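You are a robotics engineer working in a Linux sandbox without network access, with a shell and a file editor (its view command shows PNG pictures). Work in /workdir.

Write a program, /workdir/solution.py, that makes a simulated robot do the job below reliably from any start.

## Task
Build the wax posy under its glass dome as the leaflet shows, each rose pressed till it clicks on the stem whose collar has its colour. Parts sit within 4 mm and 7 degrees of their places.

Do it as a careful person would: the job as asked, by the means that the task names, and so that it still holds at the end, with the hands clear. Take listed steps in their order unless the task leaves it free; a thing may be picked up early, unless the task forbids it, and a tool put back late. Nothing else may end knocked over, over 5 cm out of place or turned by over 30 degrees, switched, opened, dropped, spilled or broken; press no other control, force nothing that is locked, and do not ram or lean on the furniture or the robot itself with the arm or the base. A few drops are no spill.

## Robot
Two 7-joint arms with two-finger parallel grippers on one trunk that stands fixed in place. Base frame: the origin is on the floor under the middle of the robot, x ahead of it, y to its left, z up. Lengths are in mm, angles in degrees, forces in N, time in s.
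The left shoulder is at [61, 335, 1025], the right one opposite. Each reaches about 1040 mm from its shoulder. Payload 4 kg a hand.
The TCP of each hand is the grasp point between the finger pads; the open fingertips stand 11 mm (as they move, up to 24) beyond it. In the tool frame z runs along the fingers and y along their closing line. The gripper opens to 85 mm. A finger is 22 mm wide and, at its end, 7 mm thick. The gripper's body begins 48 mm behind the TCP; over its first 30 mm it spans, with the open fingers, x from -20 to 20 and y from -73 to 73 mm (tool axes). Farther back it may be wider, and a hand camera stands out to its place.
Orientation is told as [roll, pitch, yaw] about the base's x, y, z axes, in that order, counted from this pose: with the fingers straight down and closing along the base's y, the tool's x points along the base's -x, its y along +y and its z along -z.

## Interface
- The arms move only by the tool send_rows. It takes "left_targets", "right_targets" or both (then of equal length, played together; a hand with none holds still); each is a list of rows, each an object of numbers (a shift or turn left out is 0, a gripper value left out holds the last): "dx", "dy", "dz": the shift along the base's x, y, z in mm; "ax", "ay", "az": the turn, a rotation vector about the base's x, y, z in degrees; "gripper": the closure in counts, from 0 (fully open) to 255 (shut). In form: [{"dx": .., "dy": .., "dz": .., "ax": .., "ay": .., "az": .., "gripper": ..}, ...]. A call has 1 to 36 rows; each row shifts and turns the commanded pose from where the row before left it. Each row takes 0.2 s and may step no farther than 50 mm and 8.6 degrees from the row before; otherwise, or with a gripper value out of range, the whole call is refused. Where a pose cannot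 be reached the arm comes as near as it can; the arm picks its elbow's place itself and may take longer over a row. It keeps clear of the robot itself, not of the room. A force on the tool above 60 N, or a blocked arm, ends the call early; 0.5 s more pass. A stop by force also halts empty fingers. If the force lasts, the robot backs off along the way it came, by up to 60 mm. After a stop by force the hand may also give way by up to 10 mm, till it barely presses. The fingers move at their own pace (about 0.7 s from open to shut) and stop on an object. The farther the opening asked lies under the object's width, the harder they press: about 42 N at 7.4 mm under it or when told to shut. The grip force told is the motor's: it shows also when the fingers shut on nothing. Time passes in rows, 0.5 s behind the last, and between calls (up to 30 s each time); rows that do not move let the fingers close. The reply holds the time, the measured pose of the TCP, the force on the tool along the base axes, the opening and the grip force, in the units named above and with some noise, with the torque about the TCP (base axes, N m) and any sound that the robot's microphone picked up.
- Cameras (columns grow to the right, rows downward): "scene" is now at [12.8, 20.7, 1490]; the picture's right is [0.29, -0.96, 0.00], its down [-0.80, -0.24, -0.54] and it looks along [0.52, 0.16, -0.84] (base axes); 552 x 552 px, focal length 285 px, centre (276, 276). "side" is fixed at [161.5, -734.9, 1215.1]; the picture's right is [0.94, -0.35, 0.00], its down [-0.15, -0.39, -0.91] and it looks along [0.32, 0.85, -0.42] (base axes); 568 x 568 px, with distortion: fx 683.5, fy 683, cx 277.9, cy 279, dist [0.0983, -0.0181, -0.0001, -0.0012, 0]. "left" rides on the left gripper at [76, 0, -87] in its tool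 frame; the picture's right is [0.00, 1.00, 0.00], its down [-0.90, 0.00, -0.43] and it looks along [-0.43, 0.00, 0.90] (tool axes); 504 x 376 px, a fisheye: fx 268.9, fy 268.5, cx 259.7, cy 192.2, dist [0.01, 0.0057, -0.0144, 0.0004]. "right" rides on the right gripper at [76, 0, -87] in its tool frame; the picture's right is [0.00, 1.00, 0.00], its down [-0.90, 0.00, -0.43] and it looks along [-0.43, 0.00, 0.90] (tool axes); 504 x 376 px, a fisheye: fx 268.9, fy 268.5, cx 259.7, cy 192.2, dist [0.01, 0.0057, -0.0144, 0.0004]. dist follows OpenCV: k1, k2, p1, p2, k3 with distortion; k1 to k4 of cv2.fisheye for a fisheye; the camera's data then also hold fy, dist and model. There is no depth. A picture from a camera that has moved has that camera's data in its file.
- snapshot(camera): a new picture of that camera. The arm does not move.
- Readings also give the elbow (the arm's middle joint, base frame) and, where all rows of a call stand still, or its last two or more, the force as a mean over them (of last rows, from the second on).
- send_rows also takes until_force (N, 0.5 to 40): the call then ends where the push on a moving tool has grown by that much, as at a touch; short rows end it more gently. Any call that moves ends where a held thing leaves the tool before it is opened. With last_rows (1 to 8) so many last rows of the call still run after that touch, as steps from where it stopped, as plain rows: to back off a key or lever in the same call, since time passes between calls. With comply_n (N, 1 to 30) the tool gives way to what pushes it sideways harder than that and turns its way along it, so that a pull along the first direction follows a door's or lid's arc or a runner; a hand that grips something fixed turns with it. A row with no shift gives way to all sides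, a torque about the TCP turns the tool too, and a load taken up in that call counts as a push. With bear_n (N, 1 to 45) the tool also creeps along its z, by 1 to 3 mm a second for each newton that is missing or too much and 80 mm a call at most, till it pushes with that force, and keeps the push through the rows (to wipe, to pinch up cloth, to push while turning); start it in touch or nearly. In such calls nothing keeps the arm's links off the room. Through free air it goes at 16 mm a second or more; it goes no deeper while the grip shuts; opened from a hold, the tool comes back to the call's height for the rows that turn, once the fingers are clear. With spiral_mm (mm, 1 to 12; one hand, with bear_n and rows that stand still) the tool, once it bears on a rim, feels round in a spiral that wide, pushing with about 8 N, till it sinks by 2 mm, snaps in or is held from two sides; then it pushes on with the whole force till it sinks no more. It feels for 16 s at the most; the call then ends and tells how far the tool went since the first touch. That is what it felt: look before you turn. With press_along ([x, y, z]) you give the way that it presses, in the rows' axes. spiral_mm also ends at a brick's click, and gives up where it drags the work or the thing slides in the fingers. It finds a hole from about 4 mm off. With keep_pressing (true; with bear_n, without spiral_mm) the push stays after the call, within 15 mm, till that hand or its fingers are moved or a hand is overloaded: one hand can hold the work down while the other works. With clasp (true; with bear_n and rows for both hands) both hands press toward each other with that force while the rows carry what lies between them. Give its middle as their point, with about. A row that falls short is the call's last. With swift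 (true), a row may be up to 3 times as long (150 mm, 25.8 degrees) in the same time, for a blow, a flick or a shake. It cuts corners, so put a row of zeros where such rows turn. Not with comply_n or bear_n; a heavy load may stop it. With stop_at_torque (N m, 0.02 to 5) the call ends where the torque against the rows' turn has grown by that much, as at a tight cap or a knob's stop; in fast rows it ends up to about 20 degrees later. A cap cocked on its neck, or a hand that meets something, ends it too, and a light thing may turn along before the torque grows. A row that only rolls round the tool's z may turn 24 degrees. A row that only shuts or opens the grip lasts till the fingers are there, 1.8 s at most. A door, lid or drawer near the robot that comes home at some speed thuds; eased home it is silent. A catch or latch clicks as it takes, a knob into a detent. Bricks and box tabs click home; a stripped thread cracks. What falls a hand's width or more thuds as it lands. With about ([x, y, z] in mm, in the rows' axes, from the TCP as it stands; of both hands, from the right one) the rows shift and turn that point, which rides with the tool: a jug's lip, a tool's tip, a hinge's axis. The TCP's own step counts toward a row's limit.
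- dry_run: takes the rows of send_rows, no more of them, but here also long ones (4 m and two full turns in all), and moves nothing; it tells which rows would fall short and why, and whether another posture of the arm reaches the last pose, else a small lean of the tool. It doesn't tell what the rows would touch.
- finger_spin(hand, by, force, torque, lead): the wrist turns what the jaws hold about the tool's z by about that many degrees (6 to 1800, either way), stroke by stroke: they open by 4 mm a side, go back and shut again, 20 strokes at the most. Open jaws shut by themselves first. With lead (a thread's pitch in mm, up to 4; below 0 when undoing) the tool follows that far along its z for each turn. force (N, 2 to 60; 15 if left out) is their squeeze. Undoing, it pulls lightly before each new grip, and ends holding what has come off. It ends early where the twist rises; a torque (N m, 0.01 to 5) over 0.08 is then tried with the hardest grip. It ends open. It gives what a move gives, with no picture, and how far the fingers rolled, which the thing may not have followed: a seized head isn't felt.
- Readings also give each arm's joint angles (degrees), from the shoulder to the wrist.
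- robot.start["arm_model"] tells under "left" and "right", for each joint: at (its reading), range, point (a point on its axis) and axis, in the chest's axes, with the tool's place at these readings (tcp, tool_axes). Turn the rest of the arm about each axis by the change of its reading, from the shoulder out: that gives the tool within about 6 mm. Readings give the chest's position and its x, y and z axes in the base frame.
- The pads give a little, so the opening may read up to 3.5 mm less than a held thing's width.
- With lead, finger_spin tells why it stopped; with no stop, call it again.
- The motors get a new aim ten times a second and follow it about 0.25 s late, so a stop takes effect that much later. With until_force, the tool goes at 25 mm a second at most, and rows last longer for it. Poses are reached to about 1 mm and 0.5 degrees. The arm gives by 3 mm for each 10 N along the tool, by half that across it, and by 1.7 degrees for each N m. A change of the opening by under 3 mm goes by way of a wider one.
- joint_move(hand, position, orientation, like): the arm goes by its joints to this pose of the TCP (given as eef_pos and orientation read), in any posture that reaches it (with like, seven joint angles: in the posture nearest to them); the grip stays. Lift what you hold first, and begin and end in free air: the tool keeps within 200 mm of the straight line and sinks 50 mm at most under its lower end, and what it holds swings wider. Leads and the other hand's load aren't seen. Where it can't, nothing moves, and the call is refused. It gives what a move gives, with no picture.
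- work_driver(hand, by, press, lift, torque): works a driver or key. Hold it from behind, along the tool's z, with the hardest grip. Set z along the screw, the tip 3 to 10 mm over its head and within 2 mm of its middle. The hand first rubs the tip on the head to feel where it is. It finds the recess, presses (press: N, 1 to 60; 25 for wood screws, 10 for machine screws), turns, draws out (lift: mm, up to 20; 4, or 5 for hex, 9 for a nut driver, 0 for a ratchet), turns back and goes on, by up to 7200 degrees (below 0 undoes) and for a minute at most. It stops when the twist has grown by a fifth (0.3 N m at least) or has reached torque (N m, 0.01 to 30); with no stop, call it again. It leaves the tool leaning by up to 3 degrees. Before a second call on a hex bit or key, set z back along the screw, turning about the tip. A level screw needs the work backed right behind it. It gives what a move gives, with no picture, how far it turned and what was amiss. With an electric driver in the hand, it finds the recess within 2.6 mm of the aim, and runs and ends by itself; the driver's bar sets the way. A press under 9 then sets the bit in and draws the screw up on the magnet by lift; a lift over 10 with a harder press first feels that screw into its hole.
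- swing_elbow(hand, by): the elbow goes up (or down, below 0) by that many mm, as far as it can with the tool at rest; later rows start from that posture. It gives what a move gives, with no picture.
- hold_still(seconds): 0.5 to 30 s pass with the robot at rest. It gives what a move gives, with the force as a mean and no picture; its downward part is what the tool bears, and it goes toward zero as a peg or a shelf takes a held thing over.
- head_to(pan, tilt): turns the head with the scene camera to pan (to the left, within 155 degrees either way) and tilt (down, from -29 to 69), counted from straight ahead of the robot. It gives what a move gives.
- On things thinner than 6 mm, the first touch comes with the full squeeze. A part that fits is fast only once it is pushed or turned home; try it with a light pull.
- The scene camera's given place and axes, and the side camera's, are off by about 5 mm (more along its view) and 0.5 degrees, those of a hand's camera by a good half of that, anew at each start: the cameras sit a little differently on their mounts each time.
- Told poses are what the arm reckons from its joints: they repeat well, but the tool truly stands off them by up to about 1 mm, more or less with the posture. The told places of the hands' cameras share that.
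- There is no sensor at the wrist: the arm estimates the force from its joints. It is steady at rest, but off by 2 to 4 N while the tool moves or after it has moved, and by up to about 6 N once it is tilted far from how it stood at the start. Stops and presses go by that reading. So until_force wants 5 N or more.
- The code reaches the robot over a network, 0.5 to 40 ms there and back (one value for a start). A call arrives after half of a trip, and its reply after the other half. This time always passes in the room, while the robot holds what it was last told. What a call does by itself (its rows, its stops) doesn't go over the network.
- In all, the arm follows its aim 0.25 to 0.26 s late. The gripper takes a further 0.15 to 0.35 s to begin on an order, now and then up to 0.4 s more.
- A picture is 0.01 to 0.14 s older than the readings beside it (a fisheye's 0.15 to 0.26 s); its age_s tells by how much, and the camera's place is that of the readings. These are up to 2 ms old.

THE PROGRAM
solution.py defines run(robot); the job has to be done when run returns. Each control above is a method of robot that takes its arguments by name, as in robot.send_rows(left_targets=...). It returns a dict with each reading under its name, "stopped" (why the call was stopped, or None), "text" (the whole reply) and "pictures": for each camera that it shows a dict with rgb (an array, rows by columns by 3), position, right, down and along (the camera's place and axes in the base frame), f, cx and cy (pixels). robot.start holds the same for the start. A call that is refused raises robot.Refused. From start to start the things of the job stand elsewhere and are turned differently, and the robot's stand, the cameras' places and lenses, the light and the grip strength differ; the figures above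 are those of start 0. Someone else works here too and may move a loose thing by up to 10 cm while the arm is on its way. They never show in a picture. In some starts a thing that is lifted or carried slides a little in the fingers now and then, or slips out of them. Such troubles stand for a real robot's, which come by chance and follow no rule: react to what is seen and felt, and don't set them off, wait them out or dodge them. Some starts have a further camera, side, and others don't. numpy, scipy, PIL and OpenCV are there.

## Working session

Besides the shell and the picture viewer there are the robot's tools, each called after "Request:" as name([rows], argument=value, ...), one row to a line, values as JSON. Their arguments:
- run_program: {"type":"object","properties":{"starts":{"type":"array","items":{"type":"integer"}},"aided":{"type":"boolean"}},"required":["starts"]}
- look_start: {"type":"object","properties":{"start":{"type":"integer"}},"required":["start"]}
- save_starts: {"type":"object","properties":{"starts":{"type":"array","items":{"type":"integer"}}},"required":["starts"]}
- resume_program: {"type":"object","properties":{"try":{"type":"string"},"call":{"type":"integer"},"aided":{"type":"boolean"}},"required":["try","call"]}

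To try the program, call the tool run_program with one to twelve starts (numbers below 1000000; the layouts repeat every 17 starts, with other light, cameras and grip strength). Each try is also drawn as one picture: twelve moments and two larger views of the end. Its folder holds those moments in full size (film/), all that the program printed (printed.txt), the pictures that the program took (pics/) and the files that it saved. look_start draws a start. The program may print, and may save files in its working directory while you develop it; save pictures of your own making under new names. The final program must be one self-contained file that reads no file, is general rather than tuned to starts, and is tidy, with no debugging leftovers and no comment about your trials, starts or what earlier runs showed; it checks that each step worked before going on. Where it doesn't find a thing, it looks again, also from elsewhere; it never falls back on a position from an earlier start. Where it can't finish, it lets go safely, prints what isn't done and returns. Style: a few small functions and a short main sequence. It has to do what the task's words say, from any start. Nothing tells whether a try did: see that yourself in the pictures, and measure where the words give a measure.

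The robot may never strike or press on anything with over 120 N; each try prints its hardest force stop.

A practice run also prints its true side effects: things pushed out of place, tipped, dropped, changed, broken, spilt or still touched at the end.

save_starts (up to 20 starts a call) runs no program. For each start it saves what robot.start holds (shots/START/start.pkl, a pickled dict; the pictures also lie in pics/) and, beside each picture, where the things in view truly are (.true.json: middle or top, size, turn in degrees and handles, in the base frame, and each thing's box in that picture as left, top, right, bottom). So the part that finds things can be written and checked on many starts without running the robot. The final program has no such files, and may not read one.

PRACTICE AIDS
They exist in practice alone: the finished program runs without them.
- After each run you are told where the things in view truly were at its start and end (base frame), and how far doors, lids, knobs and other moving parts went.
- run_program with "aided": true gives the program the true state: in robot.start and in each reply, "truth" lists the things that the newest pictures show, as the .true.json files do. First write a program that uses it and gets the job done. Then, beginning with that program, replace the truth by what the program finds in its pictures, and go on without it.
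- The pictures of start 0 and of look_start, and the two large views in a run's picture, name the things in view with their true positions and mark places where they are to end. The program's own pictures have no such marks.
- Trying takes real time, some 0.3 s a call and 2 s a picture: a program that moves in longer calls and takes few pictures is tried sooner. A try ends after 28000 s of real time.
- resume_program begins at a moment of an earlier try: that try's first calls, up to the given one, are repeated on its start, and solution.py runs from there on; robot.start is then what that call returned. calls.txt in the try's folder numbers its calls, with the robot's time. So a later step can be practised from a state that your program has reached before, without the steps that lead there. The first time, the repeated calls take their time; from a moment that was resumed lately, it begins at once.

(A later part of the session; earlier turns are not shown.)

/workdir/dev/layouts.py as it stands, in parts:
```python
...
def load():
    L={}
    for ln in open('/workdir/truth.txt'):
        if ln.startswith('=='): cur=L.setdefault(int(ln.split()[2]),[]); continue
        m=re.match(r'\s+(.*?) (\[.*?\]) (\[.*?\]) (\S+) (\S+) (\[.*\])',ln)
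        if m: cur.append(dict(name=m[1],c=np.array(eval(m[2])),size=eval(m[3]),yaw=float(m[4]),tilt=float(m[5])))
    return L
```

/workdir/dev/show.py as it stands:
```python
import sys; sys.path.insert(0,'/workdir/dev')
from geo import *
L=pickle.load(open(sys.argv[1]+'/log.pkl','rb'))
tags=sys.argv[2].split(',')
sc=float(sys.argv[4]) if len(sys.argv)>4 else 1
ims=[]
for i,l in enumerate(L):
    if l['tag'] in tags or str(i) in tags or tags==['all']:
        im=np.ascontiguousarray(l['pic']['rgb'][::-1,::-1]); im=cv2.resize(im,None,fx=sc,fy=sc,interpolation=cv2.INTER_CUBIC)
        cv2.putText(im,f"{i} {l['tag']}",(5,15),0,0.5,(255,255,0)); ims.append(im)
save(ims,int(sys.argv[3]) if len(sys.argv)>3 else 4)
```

Request:
run_program(starts=[9,10,11,12,13,14,15,16,20,27], aided=true)

```text
start 9: the program ran to its end; ended at 48 s after 38 calls; force stops 0; side effects: none; picture: runs/012_start9/film.png
truly, at the start (base frame, mm): green stem holder middle [400.0, 186.0, 756.0], turned 69.0 degrees; short stem middle [562.0, -76.0, 771.0], turned -88.0 degrees; medium stem middle [565.0, -156.0, 777.0], turned -88.0 degrees; long stem middle [563.0, -116.0, 784.0], turned -88.0 degrees; tall stem middle [566.0, -196.0, 798.0], turned -88.0 degrees; wax leaf middle [657.0, -46.0, 743.0], turned -65.0 degrees; wax leaf middle [651.0, -100.0, 748.0], turned -28.0 degrees; wax leaf middle [623.0, -220.0, 747.0], turned 17.0 degrees; glass dome middle [558.0, 248.0, 831.0], turned 105.0 degrees; yellow wax rose middle [551.0, -274.0, 757.0], turned 39.0 degrees; red wax rose middle [454.0, -241.0, 757.0], turned 2.0 degrees; pink wax rose middle [390.0, -43.0, 757.0], turned 89.0 degrees; white wax rose middle [490.0, -68.0, 754.0], turned 39.0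 degrees; stem rest middle [564.0, -136.0, 752.0], turned -88.0 degrees; rose rest middle [450.0, -140.0, 749.0], turned -90.0 degrees; leaf rest middle [625.0, -135.0, 751.0], turned -90.0 degrees
truly, at the end (base frame, mm): green stem holder middle [400.0, 186.0, 756.0], turned 69.0 degrees; short stem middle [562.0, -76.0, 771.0], turned -88.0 degrees; medium stem middle [565.0, -156.0, 777.0], turned -88.0 degrees; long stem middle [563.0, -116.0, 784.0], turned -88.0 degrees; tall stem middle [566.0, -196.0, 798.0], turned -88.0 degrees; wax leaf middle [657.0, -46.0, 743.0], turned -65.0 degrees; wax leaf middle [651.0, -100.0, 748.0], turned -28.0 degrees; wax leaf middle [623.0, -220.0, 747.0], turned 17.0 degrees; glass dome middle [558.0, 248.0, 831.0], turned 105.0 degrees; yellow wax rose middle [551.0, -274.0, 757.0], turned 39.0 degrees; red wax rose middle [454.0, -241.0, 757.0], turned 2.0 degrees; pink wax rose middle [390.0, -43.0, 757.0], turned 89.0 degrees; white wax rose middle [490.0, -68.0, 754.0], turned 39.0 degrees; red collar middle [430.0, 570.0, 747.0], turned -76.0 degrees; black centring cap middle [525.0, 545.0, 748.0], turned -99.0 degrees; brass wick pin middle [620.0, 567.0, 807.0], turned -90.0 degrees
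base [534.  52. 758.]

start 10: the program ran to its end; ended at 49 s after 38 calls; force stops 0; side effects: none; picture: runs/012_start10/film.png
truly, at the start (base frame, mm): green stem holder middle [429.0, 107.0, 756.0], turned 166.0 degrees; short stem middle [610.0, -85.0, 771.0], turned -90.0 degrees; medium stem middle [610.0, -165.0, 777.0], turned -90.0 degrees; long stem middle [610.0, -125.0, 784.0], turned -90.0 degrees; tall stem middle [610.0, -205.0, 798.0], turned -90.0 degrees; wax leaf middle [704.0, -230.0, 743.0], turned 97.0 degrees; wax leaf middle [806.0, -267.0, 743.0], turned -154.0 degrees; wax leaf middle [707.0, -265.0, 743.0], turned -81.0 degrees; glass dome middle [613.0, 248.0, 831.0], turned 23.0 degrees; yellow wax rose middle [445.0, 9.0, 757.0], turned -135.0 degrees; red wax rose middle [436.0, -232.0, 757.0], turned 68.0 degrees; pink wax rose middle [443.0, -128.0, 767.0], turned 166.0 degrees; white wax rose middle [507.0, -247.0, 757.0], turned 11.0 degrees; walnut base middle [600.0, 50.0, 753.0], turned -90.0 degrees; rose rest middle [495.0, -136.0, 749.0], turned -91.0 degrees; stem rest middle [610.0, -145.0, 752.0], turned -90.0 degrees
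truly, at the end (base frame, mm): green stem holder middle [429.0, 107.0, 756.0], turned 166.0 degrees; short stem middle [610.0, -85.0, 771.0], turned -90.0 degrees; medium stem middle [610.0, -165.0, 777.0], turned -90.0 degrees; long stem middle [610.0, -125.0, 784.0], turned -90.0 degrees; tall stem middle [610.0, -205.0, 798.0], turned -90.0 degrees; wax leaf middle [704.0, -230.0, 743.0], turned 97.0 degrees; wax leaf middle [806.0, -267.0, 743.0], turned -154.0 degrees; wax leaf middle [707.0, -265.0, 743.0], turned -81.0 degrees; glass dome middle [613.0, 248.0, 831.0], turned 23.0 degrees; yellow wax rose middle [445.0, 9.0, 757.0], turned -135.0 degrees; red wax rose middle [436.0, -232.0, 757.0], turned 68.0 degrees; pink wax rose middle [443.0, -128.0, 767.0], turned 166.0 degrees; white wax rose middle [507.0, -247.0, 757.0], turned 11.0 degrees; red collar middle [480.0, 570.0, 747.0], turned -76.0 degrees; black centring cap middle [575.0, 545.0, 748.0], turned -99.0 degrees; brass wick pin middle [670.0, 567.0, 807.0], turned -90.0 degrees
base [583.  46. 758.]

start 11: the program ran to its end; ended at 50 s after 38 calls; force stops 0; side effects: none; picture: runs/012_start11/film.png
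truly, at the start (base frame, mm): green stem holder middle [426.0, 131.0, 756.0], turned -89.0 degrees; short stem middle [539.0, -176.0, 771.0], turned -84.0 degrees; medium stem middle [548.0, -255.0, 777.0], turned -84.0 degrees; long stem middle [544.0, -215.0, 784.0], turned -84.0 degrees; tall stem middle [553.0, -295.0, 798.0], turned -84.0 degrees; wax leaf middle [416.0, -66.0, 743.0], turned 124.0 degrees; wax leaf middle [440.0, -370.0, 743.0], turned -136.0 degrees; wax leaf middle [508.0, -367.0, 743.0], turned -105.0 degrees; glass dome middle [598.0, 110.0, 831.0], turned 89.0 degrees; yellow wax rose middle [396.0, 39.0, 757.0], turned -102.0 degrees; red wax rose middle [395.0, -111.0, 757.0], turned 159.0 degrees; pink wax rose middle [455.0, -250.0, 767.0], turned -76.0 degrees; white wax rose middle [472.0, -174.0, 757.0], turned -48.0 degrees; stem rest middle [546.0, -235.0, 752.0], turned -84.0 degrees; rose rest middle [429.0, -242.0, 749.0], turned -88.0 degrees; leaf rest middle [625.0, -235.0, 751.0], turned -90.0 degrees
truly, at the end (base frame, mm): green stem holder middle [426.0, 131.0, 756.0], turned -89.0 degrees; short stem middle [539.0, -176.0, 771.0], turned -84.0 degrees; medium stem middle [548.0, -255.0, 777.0], turned -84.0 degrees; long stem middle [544.0, -215.0, 784.0], turned -84.0 degrees; tall stem middle [553.0, -295.0, 798.0], turned -84.0 degrees; wax leaf middle [416.0, -66.0, 743.0], turned 124.0 degrees; wax leaf middle [440.0, -370.0, 743.0], turned -136.0 degrees; wax leaf middle [508.0, -367.0, 743.0], turned -105.0 degrees; glass dome middle [598.0, 110.0, 831.0], turned 89.0 degrees; yellow wax rose middle [396.0, 39.0, 757.0], turned -102.0 degrees; red wax rose middle [395.0, -111.0, 757.0], turned 159.0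 degrees; pink wax rose middle [455.0, -250.0, 767.0], turned -76.0 degrees; white wax rose middle [472.0, -174.0, 757.0], turned -48.0 degrees; red collar middle [430.0, 470.0, 747.0], turned -76.0 degrees; black centring cap middle [525.0, 445.0, 748.0], turned -99.0 degrees; brass wick pin middle [620.0, 467.0, 807.0], turned -90.0 degrees
base [534. -52. 758.]

start 12: the program ran to its end; ended at 53 s after 39 calls; force stops 0; side effects: none; picture: runs/012_start12/film.png
truly, at the start (base frame, mm): green stem holder middle [343.0, 192.0, 756.0], turned -85.0 degrees; short stem middle [460.0, -85.0, 771.0], turned -90.0 degrees; medium stem middle [460.0, -165.0, 777.0], turned -90.0 degrees; long stem middle [460.0, -125.0, 784.0], turned -90.0 degrees; tall stem middle [460.0, -205.0, 798.0], turned -90.0 degrees; wax leaf middle [415.0, 175.0, 743.0], turned 115.0 degrees; wax leaf middle [486.0, 184.0, 743.0], turned -20.0 degrees; wax leaf middle [633.0, -220.0, 743.0], turned 1.0 degrees; glass dome middle [473.0, 384.0, 831.0], turned -143.0 degrees; yellow wax rose middle [285.0, -120.0, 755.0], turned 161.0 degrees; red wax rose middle [374.0, -62.0, 757.0], turned 85.0 degrees; pink wax rose middle [351.0, -246.0, 757.0], turned -122.0 degrees; white wax rose middle [312.0, 68.0, 757.0], turned -93.0 degrees; leaf rest middle [525.0, -135.0, 751.0], turned -90.0 degrees; stem rest middle [460.0, -145.0, 752.0], turned -90.0 degrees; rose rest middle [359.0, -139.0, 749.0], turned -84.0 degrees
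truly, at the end (base frame, mm): green stem holder middle [343.0, 192.0, 756.0], turned -85.0 degrees; short stem middle [460.0, -85.0, 771.0], turned -90.0 degrees; medium stem middle [460.0, -165.0, 777.0], turned -90.0 degrees; long stem middle [460.0, -125.0, 784.0], turned -90.0 degrees; tall stem middle [460.0, -205.0, 798.0], turned -90.0 degrees; wax leaf middle [415.0, 175.0, 743.0], turned 115.0 degrees; wax leaf middle [486.0, 184.0, 743.0], turned -20.0 degrees; wax leaf middle [633.0, -220.0, 743.0], turned 1.0 degrees; glass dome middle [473.0, 384.0, 831.0], turned -143.0 degrees; yellow wax rose middle [285.0, -120.0, 755.0], turned 161.0 degrees; red wax rose middle [374.0, -62.0, 757.0], turned 85.0 degrees; pink wax rose middle [351.0, -246.0, 757.0], turned -122.0 degrees; white wax rose middle [312.0, 68.0, 757.0], turned -93.0 degrees; red collar middle [330.0, 570.0, 747.0], turned -76.0 degrees; black centring cap middle [425.0, 545.0, 748.0], turned -99.0 degrees; pin block middle [520.0, 565.0, 753.0], turned -90.0 degrees
base [443.  59. 758.]

start 13: the program ran to its end; ended at 49 s after 38 calls; force stops 0; side effects: none; picture: runs/012_start13/film.png
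truly, at the start (base frame, mm): green stem holder middle [297.0, 162.0, 756.0], turned 55.0 degrees; short stem middle [461.0, -126.0, 771.0], turned -95.0 degrees; medium stem middle [455.0, -206.0, 777.0], turned -95.0 degrees; long stem middle [458.0, -166.0, 784.0], turned -95.0 degrees; tall stem middle [452.0, -246.0, 798.0], turned -95.0 degrees; wax leaf middle [416.0, -323.0, 743.0], turned -87.0 degrees; wax leaf middle [302.0, 69.0, 743.0], turned 68.0 degrees; wax leaf middle [515.0, -128.0, 748.0], turned 86.0 degrees; glass dome middle [459.0, 285.0, 831.0], turned -99.0 degrees; yellow wax rose middle [275.0, -206.0, 757.0], turned -19.0 degrees; red wax rose middle [341.0, -297.0, 757.0], turned 114.0 degrees; pink wax rose middle [305.0, -112.0, 757.0], turned -88.0 degrees; white wax rose middle [313.0, -35.0, 757.0], turned 49.0 degrees; leaflet middle [635.0, -22.0, 888.0], turned -92.0 degrees; leaf rest middle [530.0, -194.0, 751.0], turned -89.0 degrees; stem rest middle [457.0, -186.0, 752.0], turned -95.0 degrees
truly, at the end (base frame, mm): green stem holder middle [297.0, 162.0, 756.0], turned 55.0 degrees; short stem middle [461.0, -126.0, 771.0], turned -95.0 degrees; medium stem middle [455.0, -206.0, 777.0], turned -95.0 degrees; long stem middle [458.0, -166.0, 784.0], turned -95.0 degrees; tall stem middle [452.0, -246.0, 798.0], turned -95.0 degrees; wax leaf middle [416.0, -323.0, 743.0], turned -87.0 degrees; wax leaf middle [302.0, 69.0, 743.0], turned 68.0 degrees; wax leaf middle [515.0, -128.0, 748.0], turned 86.0 degrees; glass dome middle [459.0, 285.0, 831.0], turned -99.0 degrees; yellow wax rose middle [275.0, -206.0, 757.0], turned -19.0 degrees; red wax rose middle [341.0, -297.0, 757.0], turned 114.0 degrees; pink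 wax rose middle [305.0, -112.0, 757.0], turned -88.0 degrees; white wax rose middle [313.0, -35.0, 757.0], turned 49.0 degrees; red collar middle [330.0, 520.0, 747.0], turned -76.0 degrees; brass wick pin middle [520.0, 517.0, 807.0], turned -90.0 degrees; black centring cap middle [425.0, 495.0, 748.0], turned -99.0 degrees
base [483.  -5. 758.]

start 14: the program ran to its end; ended at 48 s after 38 calls; force stops 0; side effects: none; picture: runs/012_start14/film.png
truly, at the start (base frame, mm): green stem holder middle [441.0, 55.0, 756.0], turned 170.0 degrees; short stem middle [600.0, -121.0, 771.0], turned -98.0 degrees; medium stem middle [588.0, -200.0, 777.0], turned -98.0 degrees; long stem middle [594.0, -160.0, 784.0], turned -98.0 degrees; tall stem middle [582.0, -239.0, 798.0], turned -98.0 degrees; wax leaf middle [479.0, -81.0, 743.0], turned 131.0 degrees; wax leaf middle [620.0, 153.0, 743.0], turned 80.0 degrees; wax leaf middle [550.0, 129.0, 743.0], turned 117.0 degrees; glass dome middle [585.0, 293.0, 831.0], turned 98.0 degrees; yellow wax rose middle [615.0, -317.0, 757.0], turned -58.0 degrees; red wax rose middle [507.0, -288.0, 757.0], turned 111.0 degrees; pink wax rose middle [431.0, -223.0, 767.0], turned 12.0 degrees; white wax rose middle [434.0, -75.0, 757.0], turned 22.0 degrees; rose rest middle [481.0, -186.0, 749.0], turned -93.0 degrees; stem rest middle [591.0, -180.0, 752.0], turned -98.0 degrees; leaf rest middle [675.0, -185.0, 751.0], turned -90.0 degrees
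truly, at the end (base frame, mm): green stem holder middle [441.0, 55.0, 756.0], turned 170.0 degrees; short stem middle [600.0, -121.0, 771.0], turned -98.0 degrees; medium stem middle [588.0, -200.0, 777.0], turned -98.0 degrees; long stem middle [594.0, -160.0, 784.0], turned -98.0 degrees; tall stem middle [582.0, -239.0, 798.0], turned -98.0 degrees; wax leaf middle [479.0, -81.0, 743.0], turned 131.0 degrees; wax leaf middle [620.0, 153.0, 743.0], turned 80.0 degrees; wax leaf middle [550.0, 129.0, 743.0], turned 117.0 degrees; glass dome middle [585.0, 293.0, 831.0], turned 98.0 degrees; yellow wax rose middle [615.0, -317.0, 757.0], turned -58.0 degrees; red wax rose middle [507.0, -288.0, 757.0], turned 111.0 degrees; pink wax rose middle [431.0, -223.0, 767.0], turned 12.0 degrees; white wax rose middle [434.0, -75.0, 757.0], turned 22.0 degrees; red collar middle [480.0, 520.0, 747.0], turned -76.0 degrees; black centring cap middle [575.0, 495.0, 748.0], turned -99.0 degrees; brass wick pin middle [670.0, 517.0, 807.0], turned -90.0 degrees
base [581.   1. 758.]

start 15: the program ran to its end; ended at 48 s after 38 calls; force stops 0; side effects: none; picture: runs/012_start15/film.png
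truly, at the start (base frame, mm): green stem holder middle [322.0, 308.0, 756.0], turned -82.0 degrees; short stem middle [410.0, -35.0, 771.0], turned -90.0 degrees; medium stem middle [410.0, -115.0, 777.0], turned -90.0 degrees; long stem middle [410.0, -75.0, 784.0], turned -90.0 degrees; tall stem middle [410.0, -155.0, 798.0], turned -90.0 degrees; wax leaf middle [339.0, 228.0, 743.0], turned -69.0 degrees; wax leaf middle [334.0, -229.0, 743.0], turned -86.0 degrees; wax leaf middle [469.0, -184.0, 743.0], turned 51.0 degrees; glass dome middle [480.0, 405.0, 831.0], turned -30.0 degrees; yellow wax rose middle [258.0, 181.0, 757.0], turned 107.0 degrees; red wax rose middle [246.0, 38.0, 757.0], turned 12.0 degrees; pink wax rose middle [243.0, -206.0, 757.0], turned 120.0 degrees; white wax rose middle [296.0, -139.0, 767.0], turned 11.0 degrees; leaf rest middle [475.0, -85.0, 751.0], turned -90.0 degrees; stem rest middle [410.0, -95.0, 752.0], turned -90.0 degrees; leaflet middle [573.0, 79.0, 888.0], turned -90.0 degrees
truly, at the end (base frame, mm): green stem holder middle [322.0, 308.0, 756.0], turned -82.0 degrees; short stem middle [410.0, -35.0, 771.0], turned -90.0 degrees; medium stem middle [410.0, -115.0, 777.0], turned -90.0 degrees; long stem middle [410.0, -75.0, 784.0], turned -90.0 degrees; tall stem middle [410.0, -155.0, 798.0], turned -90.0 degrees; wax leaf middle [339.0, 228.0, 743.0], turned -69.0 degrees; wax leaf middle [334.0, -229.0, 743.0], turned -86.0 degrees; wax leaf middle [469.0, -184.0, 743.0], turned 51.0 degrees; glass dome middle [480.0, 405.0, 831.0], turned -30.0 degrees; yellow wax rose middle [258.0, 181.0, 757.0], turned 107.0 degrees; red wax rose middle [246.0, 38.0, 757.0], turned 12.0 degrees; pink wax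 rose middle [243.0, -206.0, 757.0], turned 120.0 degrees; white wax rose middle [296.0, -139.0, 767.0], turned 11.0 degrees; black centring cap middle [375.0, 595.0, 748.0], turned -99.0 degrees; red collar middle [280.0, 620.0, 747.0], turned -76.0 degrees; pin block middle [470.0, 615.0, 753.0], turned -90.0 degrees
base [421.  88. 758.]

start 16: the program ran to its end; ended at 49 s after 38 calls; force stops 0; side effects: none; picture: runs/012_start16/film.png
truly, at the start (base frame, mm): green stem holder middle [360.0, 304.0, 756.0], turned -5.0 degrees; short stem middle [516.0, -101.0, 771.0], turned -89.0 degrees; medium stem middle [518.0, -181.0, 777.0], turned -89.0 degrees; long stem middle [517.0, -141.0, 784.0], turned -89.0 degrees; tall stem middle [518.0, -221.0, 798.0], turned -89.0 degrees; wax leaf middle [514.0, 203.0, 743.0], turned 111.0 degrees; wax leaf middle [485.0, -257.0, 743.0], turned -5.0 degrees; wax leaf middle [440.0, -277.0, 743.0], turned -156.0 degrees; glass dome middle [520.0, 343.0, 831.0], turned -167.0 degrees; yellow wax rose middle [358.0, -29.0, 757.0], turned 172.0 degrees; red wax rose middle [364.0, -249.0, 757.0], turned -132.0 degrees; pink wax rose middle [328.0, -89.0, 755.0], turned 21.0 degrees; white wax rose middle [361.0, 91.0, 757.0], turned -171.0 degrees; stem rest middle [517.0, -161.0, 752.0], turned -89.0 degrees; leaf rest middle [575.0, -135.0, 751.0], turned -90.0 degrees; leaflet middle [685.0, 16.0, 888.0], turned -92.0 degrees
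truly, at the end (base frame, mm): green stem holder middle [360.0, 304.0, 756.0], turned -5.0 degrees; short stem middle [516.0, -101.0, 771.0], turned -89.0 degrees; medium stem middle [518.0, -181.0, 777.0], turned -89.0 degrees; long stem middle [517.0, -141.0, 784.0], turned -89.0 degrees; tall stem middle [518.0, -221.0, 798.0], turned -89.0 degrees; wax leaf middle [514.0, 203.0, 743.0], turned 111.0 degrees; wax leaf middle [485.0, -257.0, 743.0], turned -5.0 degrees; wax leaf middle [440.0, -277.0, 743.0], turned -156.0 degrees; glass dome middle [520.0, 343.0, 831.0], turned -167.0 degrees; yellow wax rose middle [358.0, -29.0, 757.0], turned 172.0 degrees; red wax rose middle [364.0, -249.0, 757.0], turned -132.0 degrees; pink wax rose middle [328.0, -89.0, 755.0], turned 21.0 degrees; white wax rose middle [361.0, 91.0, 757.0], turned -171.0 degrees; red collar middle [380.0, 570.0, 747.0], turned -76.0 degrees; black centring cap middle [475.0, 545.0, 748.0], turned -99.0 degrees; pin block middle [570.0, 565.0, 753.0], turned -90.0 degrees
base [513.  55. 758.]

start 20: the program ran to its end; ended at 48 s after 38 calls; force stops 0; side effects: none; picture: runs/012_start20/film.png
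truly, at the start (base frame, mm): green stem holder middle [446.0, 239.0, 756.0], turned 47.0 degrees; short stem middle [614.0, -62.0, 771.0], turned -90.0 degrees; medium stem middle [614.0, -142.0, 777.0], turned -90.0 degrees; long stem middle [614.0, -102.0, 784.0], turned -90.0 degrees; tall stem middle [615.0, -182.0, 798.0], turned -90.0 degrees; wax leaf middle [470.0, 35.0, 743.0], turned 117.0 degrees; wax leaf middle [478.0, 141.0, 743.0], turned -11.0 degrees; wax leaf middle [809.0, -287.0, 740.0], turned -174.0 degrees; glass dome middle [629.0, 332.0, 831.0], turned -142.0 degrees; yellow wax rose middle [464.0, -110.0, 767.0], turned 133.0 degrees; red wax rose middle [535.0, -249.0, 757.0], turned -126.0 degrees; pink wax rose middle [601.0, -262.0, 757.0], turned 174.0 degrees; white wax rose middle [679.0, -256.0, 757.0], turned -69.0 degrees; walnut base middle [600.0, 50.0, 753.0], turned -90.0 degrees; rose rest middle [518.0, -132.0, 749.0], turned -92.0 degrees; black centring cap middle [575.0, 545.0, 748.0], turned -99.0 degrees
truly, at the end (base frame, mm): green stem holder middle [446.0, 239.0, 756.0], turned 47.0 degrees; short stem middle [614.0, -62.0, 771.0], turned -90.0 degrees; medium stem middle [614.0, -142.0, 777.0], turned -90.0 degrees; long stem middle [614.0, -102.0, 784.0], turned -90.0 degrees; tall stem middle [615.0, -182.0, 798.0], turned -90.0 degrees; wax leaf middle [470.0, 35.0, 743.0], turned 117.0 degrees; wax leaf middle [478.0, 141.0, 743.0], turned -11.0 degrees; wax leaf middle [809.0, -287.0, 740.0], turned -174.0 degrees; glass dome middle [629.0, 332.0, 831.0], turned -142.0 degrees; yellow wax rose middle [464.0, -110.0, 767.0], turned 133.0 degrees; red wax rose middle [535.0, -249.0, 757.0], turned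 -126.0 degrees; pink wax rose middle [601.0, -262.0, 757.0], turned 174.0 degrees; white wax rose middle [679.0, -256.0, 757.0], turned -69.0 degrees; red collar middle [480.0, 570.0, 747.0], turned -76.0 degrees; black centring cap middle [575.0, 545.0, 748.0], turned -99.0 degrees; brass wick pin middle [670.0, 567.0, 807.0], turned -90.0 degrees
base [591.  59. 758.]

start 27: the program ran to its end; ended at 49 s after 38 calls; force stops 0; side effects: none; picture: runs/012_start27/film.png
truly, at the start (base frame, mm): green stem holder middle [429.0, 107.0, 756.0], turned 166.0 degrees; short stem middle [610.0, -85.0, 771.0], turned -90.0 degrees; medium stem middle [610.0, -165.0, 777.0], turned -90.0 degrees; long stem middle [610.0, -125.0, 784.0], turned -90.0 degrees; tall stem middle [610.0, -205.0, 798.0], turned -90.0 degrees; wax leaf middle [704.0, -230.0, 743.0], turned 97.0 degrees; wax leaf middle [806.0, -267.0, 743.0], turned -154.0 degrees; wax leaf middle [707.0, -265.0, 743.0], turned -81.0 degrees; glass dome middle [613.0, 248.0, 831.0], turned 23.0 degrees; yellow wax rose middle [445.0, 9.0, 757.0], turned -135.0 degrees; red wax rose middle [436.0, -232.0, 757.0], turned 68.0 degrees; pink wax rose middle [443.0, -128.0, 767.0], turned 166.0 degrees; white wax rose middle [507.0, -247.0, 757.0], turned 11.0 degrees; walnut base middle [600.0, 50.0, 753.0], turned -90.0 degrees; leaflet middle [787.0, 41.0, 888.0], turned -89.0 degrees; rose rest middle [495.0, -136.0, 749.0], turned -91.0 degrees
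truly, at the end (base frame, mm): green stem holder middle [429.0, 107.0, 756.0], turned 166.0 degrees; short stem middle [610.0, -85.0, 771.0], turned -90.0 degrees; medium stem middle [610.0, -165.0, 777.0], turned -90.0 degrees; long stem middle [610.0, -125.0, 784.0], turned -90.0 degrees; tall stem middle [610.0, -205.0, 798.0], turned -90.0 degrees; wax leaf middle [704.0, -230.0, 743.0], turned 97.0 degrees; wax leaf middle [806.0, -267.0, 743.0], turned -154.0 degrees; wax leaf middle [707.0, -265.0, 743.0], turned -81.0 degrees; glass dome middle [613.0, 248.0, 831.0], turned 23.0 degrees; yellow wax rose middle [445.0, 9.0, 757.0], turned -135.0 degrees; red wax rose middle [436.0, -232.0, 757.0], turned 68.0 degrees; pink wax rose middle [443.0, -128.0, 767.0], turned 166.0 degrees; white wax rose middle [507.0, -247.0, 757.0], turned 11.0 degrees; red collar middle [480.0, 570.0, 747.0], turned -76.0 degrees; black centring cap middle [575.0, 545.0, 748.0], turned -99.0 degrees; brass wick pin middle [670.0, 567.0, 807.0], turned -90.0 degrees
base [590.  54. 758.]
```

View /workdir/start0/pics/000_scene.png

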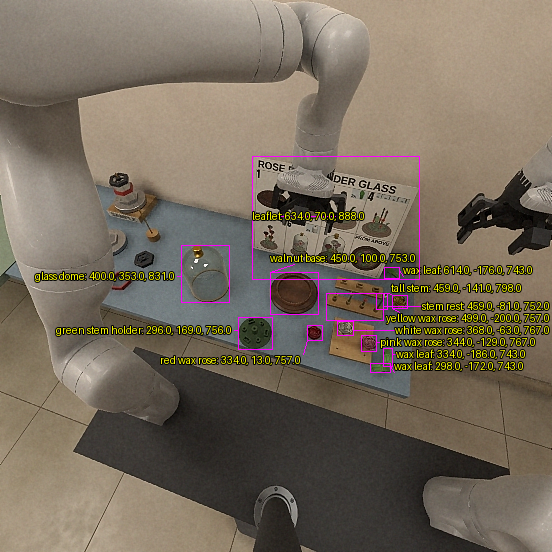

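```bash
cd /workdir; python dev/show.py runs/012_start9 all 4 0.95
```

```text
(no output)
```

View /workdir/pics/a.png

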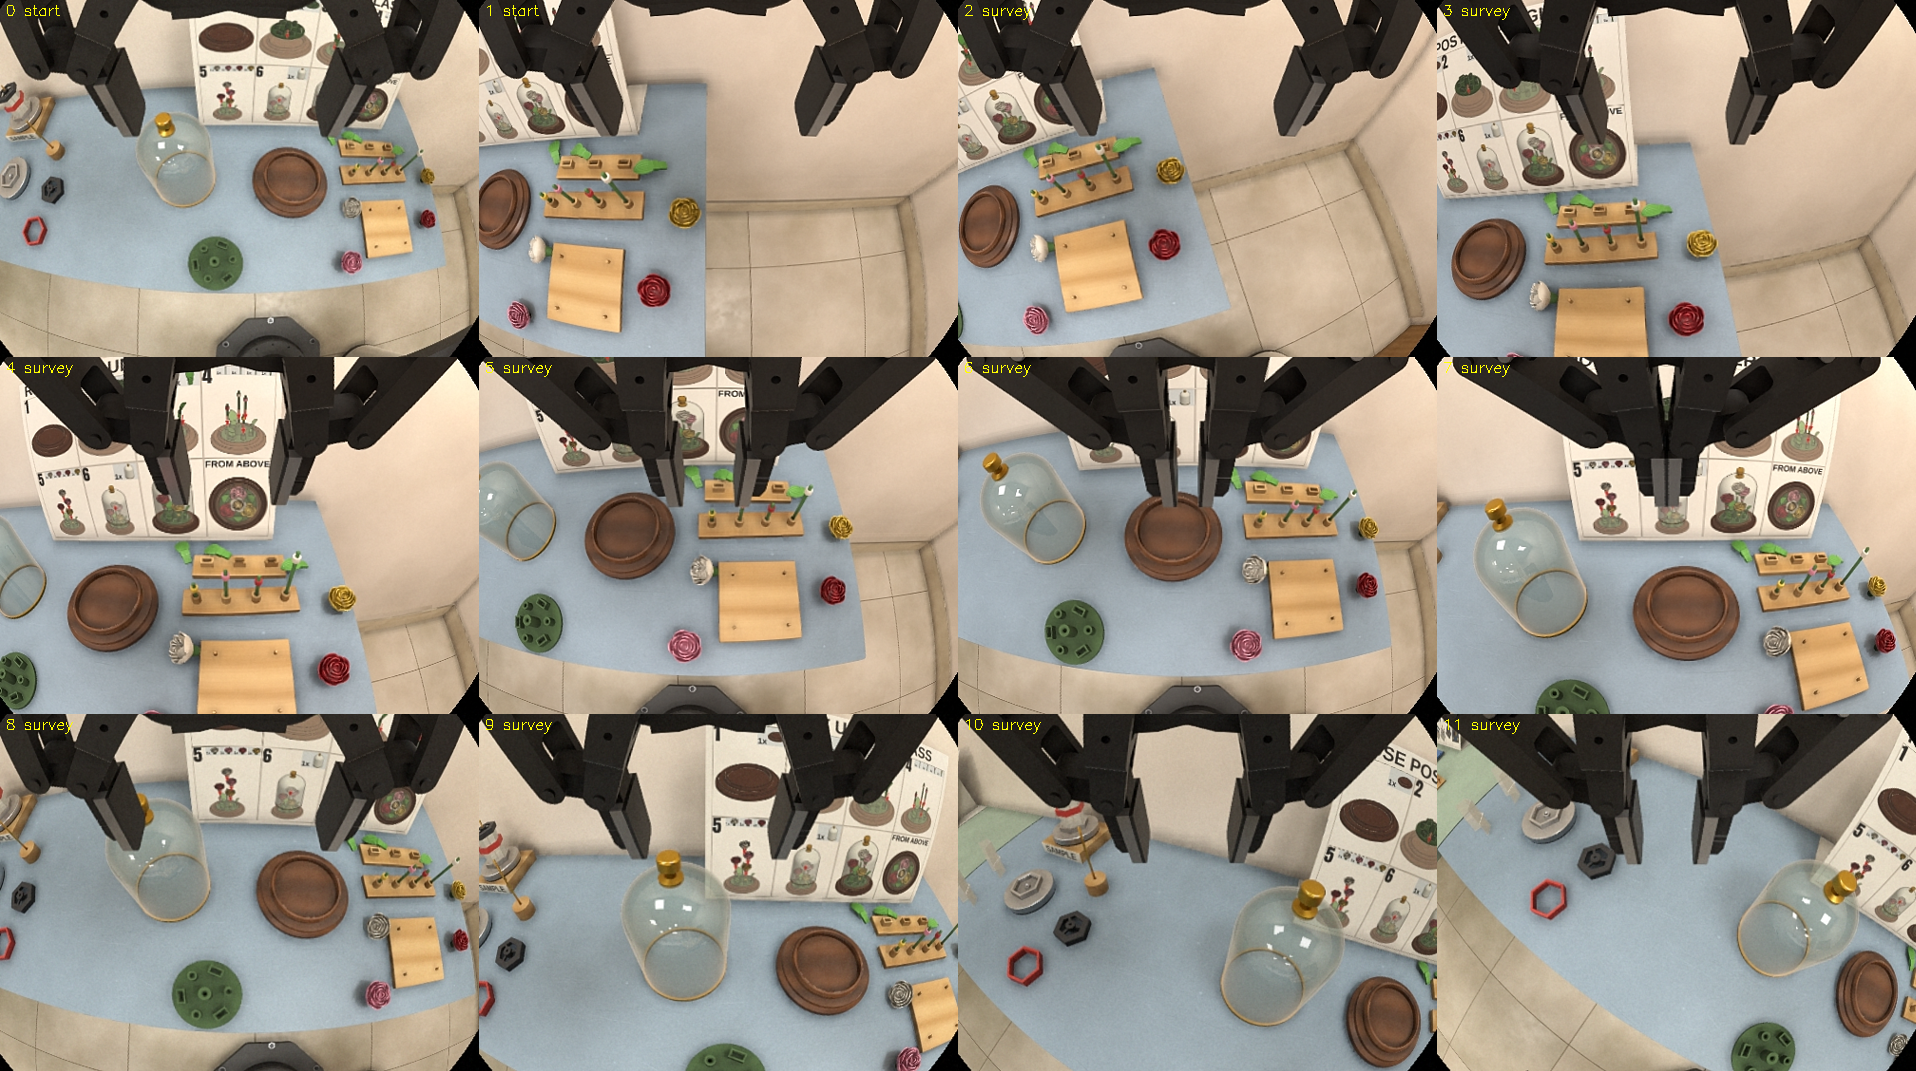

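```bash
cd /workdir; ls runs/008_start52 runs/010_start52 | head -40; python - <<'E'
import pickle
for r in ('004_start1','005_start1','006_start1','008_start52','009_start52','010_start52'):
    L=pickle.load(open(f'runs/{r}/log.pkl','rb'))
    print(r,[(i,l['tag'],l['cam'][0]) for i,l in enumerate(L)])
print(L[3]['truth'][0]); print(L[3].keys(), L[3]['read'].keys()); print({k:v for k,v in L[3]['pic'].items() if k!='rgb'})
E
cat dev/base.py
```

```text
runs/008_start52:
calls.txt
film
film.png
log.pkl
pics
printed.txt
solution.py

runs/010_start52:
calls.txt
film
film.png
log.pkl
out.txt
pics
printed.txt
solution.py
004_start1 [(0, 'cal', 'r'), (1, 'cal', 'r'), (2, 'cal', 'r'), (3, 'cal', 'r'), (4, 'cal', 'r'), (5, 'cal', 'r'), (6, 'cal', 'r'), (7, 'cal', 'r'), (8, 'cal', 'r'), (9, 'cal', 'r'), (10, 'cal', 'r'), (11, 'cal', 'r'), (12, 'fing', 'r'), (13, 'fing', 'r'), (14, 'fing', 'r'), (15, 'fing', 'r'), (16, 'fing', 'r'), (17, 'fing', 'r'), (18, 'hand', 'r'), (19, 'hand', 'r'), (20, 'hand', 'r'), (21, 'hand', 'r'), (22, 'hand', 'r'), (23, 'hand', 'r')]
005_start1 [(0, 'step', 'r'), (1, 'step', 'r'), (2, 'step', 'r'), (3, 'step', 'r'), (4, 'step', 'r'), (5, 'step', 'r'), (6, 'step', 'r'), (7, 'step', 'r'), (8, 'step', 'r'), (9, 'step', 'r'), (10, 'step', 'r'), (11, 'step', 'r'), (12, 'step', 'r'), (13, 'step', 'r'), (14, 'step', 'r'), (15, 'step', 'r'), (16, 'holder', 'r'), (17, 'holder', 'r'), (18, 'holder', 'r'), (19, 'holder', 'r'), (20, 'holder', 'r'), (21, 'holder', 'r'), (22, 'holder', 'r'), (23, 'holder', 'r'), (24, 'holder', 'r'), (25, 'hand', 'r'), (26, 'hand', 'r'), (27, 'hand', 'r'), (28, 'hand', 'r'), (29, 'hand', 'r'), (30, 'hand', 'r')]
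006_start1 [(0, 'holder', 'r'), (1, 'holder_own', 'l'), (2, 'place', 'l'), (3, 'placed', 'l'), (4, 'leaf_table', 'l'), (5, 'leaf_table', 'l'), (6, 'leaf_table', 'l'), (7, 'leaf_table', 'l'), (8, 'leaf', 'r'), (9, 'leaf', 'r'), (10, 'leaf', 'r'), (11, 'leaf', 'r'), (12, 'leaf_own', 'l'), (13, 'leaf', 'r'), (14, 'rose_pre', 'l'), (15, 'rose', 'r'), (16, 'rose', 'r'), (17, 'rose_own', 'l'), (18, 'rose', 'r'), (19, 'stem_pre', 'l'), (20, 'stem', 'r'), (21, 'stem', 'r'), (22, 'stem_own', 'l')]
008_start52 [(0, 'placed', 'l'), (1, 'leafpre', 'l'), (2, 'leafheld', 'l'), (3, 'leafheld', 'l'), (4, 'leafover', 'l'), (5, 'leafin', 'l'), (6, 'leafin', 'l'), (7, 'leafin', 'l'), (8, 'leafin', 'l'), (9, 'leafin', 'l'), (10, 'leafin', 'l'), (11, 'leafin', 'l'), (12, 'leafin', 'l'), (13, 'leafdone', 'l')]
009_start52 [(0, 'placed', 'l'), (1, 'stemheld', 'r'), (2, 'stemover', 'r'), (3, 'stemdone', 'r'), (4, 'stemheld', 'r'), (5, 'stemover', 'r'), (6, 'stemdone', 'r'), (7, 'stemheld', 'r'), (8, 'stemover', 'r'), (9, 'stemdone', 'r'), (10, 'stemheld', 'r'), (11, 'stemover', 'r'), (12, 'stemdone', 'r'), (13, 'rosepre', 'r'), (14, 'roseheld', 'r'), (15, 'roseover', 'r'), (16, 'rosein', 'r'), (17, 'rosedone', 'r'), (18, 'rosepre', 'r'), (19, 'roseheld', 'r'), (20, 'roseover', 'r'), (21, 'rosein', 'r'), (22, 'rosedone', 'r'), (23, 'rosepre', 'r'), (24, 'roseheld', 'r'), (25, 'roseover', 'r'), (26, 'rosein', 'r'), (27, 'rosedone', 'r'), (28, 'rosepre', 'l'), (29, 'roseheld', 'l'), (30, 'roseover', 'l'), (31, 'rosein', 'l'), (32, 'rosedone', 'l'), (33, 'domepre', 'l'), (34, 'domepre', 'l'), (35, 'domeheld', 'l'), (36, 'domeover', 'l'), (37, 'domeover', 'l'), (38, 'domein', 'l'), (39, 'domedone', 'l')]
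010_start52 [(0, 'placed', 'l'), (1, 'stemheld', 'r'), (2, 'stemover', 'r'), (3, 'stemdone', 'r'), (4, 'stemheld', 'r'), (5, 'stemover', 'r'), (6, 'stemdone', 'r'), (7, 'stemheld', 'r'), (8, 'stemover', 'r'), (9, 'stemdone', 'r'), (10, 'stemheld', 'r'), (11, 'stemover', 'r'), (12, 'stemdone', 'r'), (13, 'rosepre', 'r'), (14, 'roseheld', 'r'), (15, 'roseover', 'r'), (16, 'rosein', 'r'), (17, 'rosedone', 'r'), (18, 'rosepre', 'r'), (19, 'roseheld', 'r'), (20, 'roseover', 'r'), (21, 'rosein', 'r'), (22, 'rosedone', 'r'), (23, 'rosepre', 'r'), (24, 'roseheld', 'r'), (25, 'roseover', 'r'), (26, 'rosein', 'r'), (27, 'rosedone', 'r'), (28, 'rosepre', 'l'), (29, 'roseheld', 'l'), (30, 'roseover', 'l'), (31, 'rosein', 'l'), (32, 'rosedone', 'l'), (33, 'domepre', 'l'), (34, 'domepre', 'l'), (35, 'domeheld', 'l'), (36, 'domeover', 'l'), (37, 'domeover', 'l'), (38, 'domein', 'l'), (39, 'domedone', 'l')]
{'name': 'green stem holder', 'centre': [450.0, 50.0, 774.0], 'size': [92.0, 92.0, 32.0], 'yaw': 150.0, 'tilt': 0, 'foot_top_z': [758.0, 790.0]}
dict_keys(['tag', 'cam', 'pic', 'read', 'truth']) dict_keys(['stopped', 'clock', 'left_eef_pos', 'left_orientation', 'left_ft_force', 'left_mean force', 'left_wrist_torque', 'left_opening', 'left_finger_force', 'left_joint angles', 'left_elbow', 'right_eef_pos', 'right_orientation', 'right_ft_force', 'right_mean force', 'right_wrist_torque', 'right_opening', 'right_finger_force', 'right_joint angles', 'right_elbow', "right joints allow a turn about the tool's z of", 'chest position', 'chest axes', 'head pan, tilt'])
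{'position': array([370. ,  63.8, 967.7]), 'right': array([ 0.5051,  0.8631, -0.0016]), 'down': array([ 0.7792, -0.4553,  0.4307]), 'along': array([ 0.371 , -0.2188, -0.9025]), 'f': 268.9, 'cx': 259.7, 'cy': 192.2, 'fy': 268.5, 'dist': array([ 0.01  ,  0.0057, -0.0144,  0.0004]), 'model': 'fisheye', 'age_s': 0.25}
import numpy as np, time, pickle
np.set_printoptions(suppress=True, linewidth=200)
from scipy.spatial.transform import Rotation as Rot
R0 = np.diag([-1., 1., -1.])
def rv(w): return Rot.from_rotvec(w, degrees=True).as_matrix()
def rpy(o): return Rot.from_euler('xyz', o, degrees=True).as_matrix() @ R0
def orient(q): return rv([q[4], q[5], 0]) @ rv([0, 0, q[3]]) @ R0
def lean(yaw, pitch):
    "tilt vector for a pitch about the hand's own closing axis (negative: camera looks more level)"
    a = np.radians(yaw); return [yaw, -np.sin(a)*pitch, np.cos(a)*pitch]
def counts(mm): return float(np.clip(255*(1-mm/85), 0, 255))
LOG = []
class Arm:
    def __init__(s, robot, side):
        s.robot, s.side = robot, side
        s.take(robot.start); s.q = np.zeros(6); s.sync()
    def take(s, r):
        s.r = r
        s.p = np.array(r[s.side+'_eef_pos'], float); s.R = rpy(r[s.side+'_orientation'])
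        s.F = np.array(r[s.side+'_ft_force']); s.w = r[s.side+'_opening']
        return r
    def sync(s):
        z = -s.R[:,2]; ax = np.cross([0,0,1.], z); n = np.linalg.norm(ax)
        t = ax/n*np.degrees(np.arctan2(n, z[2])) if n > 1e-9 else np.zeros(3)
        M = rv(t).T @ s.R @ R0; yaw = np.degrees(np.arctan2(M[1,0], M[0,0]))
        yaw = s.q[3] + (yaw - s.q[3] + 180) % 360 - 180
        s.q = np.r_[s.p, yaw, t[:2]]
    def rows(s, q0, q1, step=40, turn=8):
        d = q1-q0
        n = int(max(1, np.ceil(np.linalg.norm(d[:3])/step), np.ceil(np.linalg.norm(d[3:])/turn)))
        out = []
        for i in range(n):
            a, b = q0+d*i/n, q0+d*(i+1)/n
            w = Rot.from_matrix(orient(b)@orient(a).T).as_rotvec(degrees=True)
            out.append(dict(zip(('dx','dy','dz','ax','ay','az'), map(float, np.r_[d[:3]/n, w]))))
        return out
    def send(s, rows, **k):
        return s.take(s.robot.send_rows(**{s.side+'_targets': rows}, **k))
    def go(s, p, o=None, step=40, still=1, quiet=False, **k):
        q = np.r_[p, s.q[3:] if o is None else o].astype(float)
        rows = s.rows(s.q, q, step) + [{}]*still
        for i in range(0, len(rows), 36):
            r = s.send(rows[i:i+36], **k)
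            if r['stopped']: break
        s.q = q
        err = s.p-q[:3]; ang = Rot.from_matrix(s.R@orient(q).T).as_rotvec(degrees=True)
        if not quiet or r['stopped']:
            print(s.side, 'go', np.round(q,1), 'err', err.round(1), ang.round(1), r['stopped'], 't', r['clock'], 'F', s.F, 'j', np.round(r[s.side+'_joint angles']).astype(int), s.extra(r))
        if r["stopped"] or np.linalg.norm(err) > 4 or np.linalg.norm(ang) > 2: s.sync()
        return r
    def extra(s, r):
        known = ('stopped','text','clock','chest position','chest axes','head pan, tilt','truth','pictures')
        return {k:v for k,v in r.items() if k not in known and not k.startswith(('left_','right_')) and 'allow a turn' not in k}
    def by(s, d, **k): return s.go(s.q[:3]+np.array(d,float), **k)
    def grip(s, c):
        r = s.send([{'gripper': c}]); print(s.side, 'grip', c, s.w, r[s.side+'_finger_force'], 't', r['clock'], s.F, s.extra(r)); return r
    def look(s, tag='', cam=None):
        cam = cam or s.side
        r = s.robot.snapshot(camera=cam); p = r['pictures'][cam]
        LOG.append(dict(tag=tag, cam=cam, pic=p, read={k:v for k,v in s.r.items() if k not in ('pictures','text','truth')}, truth=r.get('truth')))
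        return p
def dump(): pickle.dump(LOG, open('log.pkl','wb'))
def T(R=np.eye(3), p=(0,0,0)):
    M=np.eye(4); M[:3,:3]=R; M[:3,3]=p; return M
def toq(side, M):
    R=M[:3,:3]; z=-R[:,2]; ax=np.cross([0,0,1.],z); n=np.linalg.norm(ax)
    t=ax/n*np.degrees(np.arctan2(n,z[2])) if n>1e-9 else np.zeros(3)
    Y=rv(t).T@R@R0; yaw=np.degrees(np.arctan2(Y[1,0],Y[0,0]))
    s=1 if side=='left' else -1
    W=M[:3,3]+310*z; az=np.degrees(np.arctan2(W[1]-s*335,W[0]-60))
    yaw=az+s*((s*(yaw-az))%360)
    return np.r_[M[:3,3],yaw,t[:2]]
def leaf_grasp(beta, cam=1, c=(0,5.5,19)):
    b=np.array([0,-np.sin(np.radians(beta)),np.cos(np.radians(beta))]); u=np.array([0,-b[2],b[1]])
    x=cam*u; z=-b
    return T(np.c_[x,np.cross(z,x),z], np.array(c)+11*u+24*b)
def leaf_pose(centre,yaw,tilt):
    R=rv([0,0,yaw])@rv([-tilt,0,0]); return T(R,np.array(centre,float)-R@[0,6,24])
def tr(r,*names): print('   truth',[(t['name'],t['centre'],t['yaw'],t['tilt']) for t in (r.get('truth') or []) if any(n in t['name'] for n in names)])
```

```bash
cd /workdir; sed -n '/^def run/,$p' runs/008_start52/solution.py; python dev/show.py runs/008_start52 0,1,2,4,5,13 3 1.25
```

```text
def run(robot):
    t0=time.time(); rng=np.random.default_rng()
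    L, R = Arm(robot,'left'), Arm(robot,'right')
    def goM(A,M,d=(0,0,0),**k):
        q=toq(A.side,M); return A.go(q[:3]+np.array(d,float),q[3:],quiet=True,**k)
    def leaf(A,tag,near):
        A.look(tag); c=[t for t in LOG[-1]['truth'] if 'wax leaf' in t['name']]
        t=min(c,key=lambda t:np.linalg.norm(np.array(t['centre'])-near)); return t['centre'],t['yaw'],t['tilt']
    import builtins; out=[]; pr=lambda *a: out.append(' '.join(map(str,a)))
    globals()['print']=lambda *a,**k:None
    R.go([330,-420,1000],lean(-90,0),quiet=True)
    L.go([309,73,900],lean(74,0),quiet=True); L.grip(counts(26)); L.go([309,73,783],quiet=True); L.grip(255); L.by([0,0,60],quiet=True)
    L.go([450,50,843],lean(60,0),quiet=True); L.go([450,50,812],quiet=True)
    L.go([450,50,790],until_force=20,step=5); L.grip(counts(34)); L.by([0,0,60],still=3,quiet=True); L.look('placed')
    beta=float(rng.choice([20,28,36])); zk=float(rng.choice([30,33,36])); h=float(rng.choice([1,2.5])); cl=float(rng.choice([255,counts(19)]))
    tau=np.radians(73-beta); hk=3.2-0.956*(3-6)+0.292*(33-24); d=(hk-h)/(np.sin(tau)+np.cos(tau))
    pr('beta',beta,'zk',zk,'h',h,'close',cl,'d',round(d,1))
    G=blade_grasp(beta,(0,3+0.305*(zk-33),zk),(d,d)); P=leaf_pose([417,215,743.2],20,73)@G
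    L.go([417,215,1000],toq('left',P)[3:],quiet=True); goM(L,P,(0,0,200))
    goM(L,P,-40*P[:3,2],still=3); L.look('leafpre'); goM(L,P,still=2); pr('F',L.F); r=L.grip(cl); pr('w',L.w,r['left_finger_force'],L.F,leaf(L,'leafheld',L.p))
    L.by([0,0,80],still=3,quiet=True); pr('lifted',L.w,leaf(L,'leafheld',L.p))
    a=300; e=np.array([np.cos(np.radians(a)),np.sin(np.radians(a)),0]); S=T(rv([0,0,a-90]),np.array([450,50,762])+32*e)@G
    goM(L,S,(0,0,80)); goM(L,S,(0,0,16),still=3); pr('over',leaf(L,'leafover',L.p),'want',(np.array([450,50,762+16+24])+38*e).round(1))
    for off in (-3,-2,-1,0,1,2,3,0):
        goM(L,S,off*e+[0,0,16],still=1); r=goM(L,S,off*e+[0,0,-3],until_force=6,step=3)
        pr('off',off,'got',((L.p-S[:3,3])@e).round(1),'dz',(L.p-S[:3,3])[2].round(1),L.F,L.w,leaf(L,'leafin',L.p))
        if off==0 and len(out)>10: break
        L.go([*L.q[:2],S[2,3]+16],quiet=True,still=0)
    L.grip(counts(32)); goM(L,S,-70*S[:3,2],still=3); pr('done',leaf(L,'leafdone',L.p))
    dump(); builtins.print('\n'.join(out)); builtins.print('wall',time.time()-t0)
```

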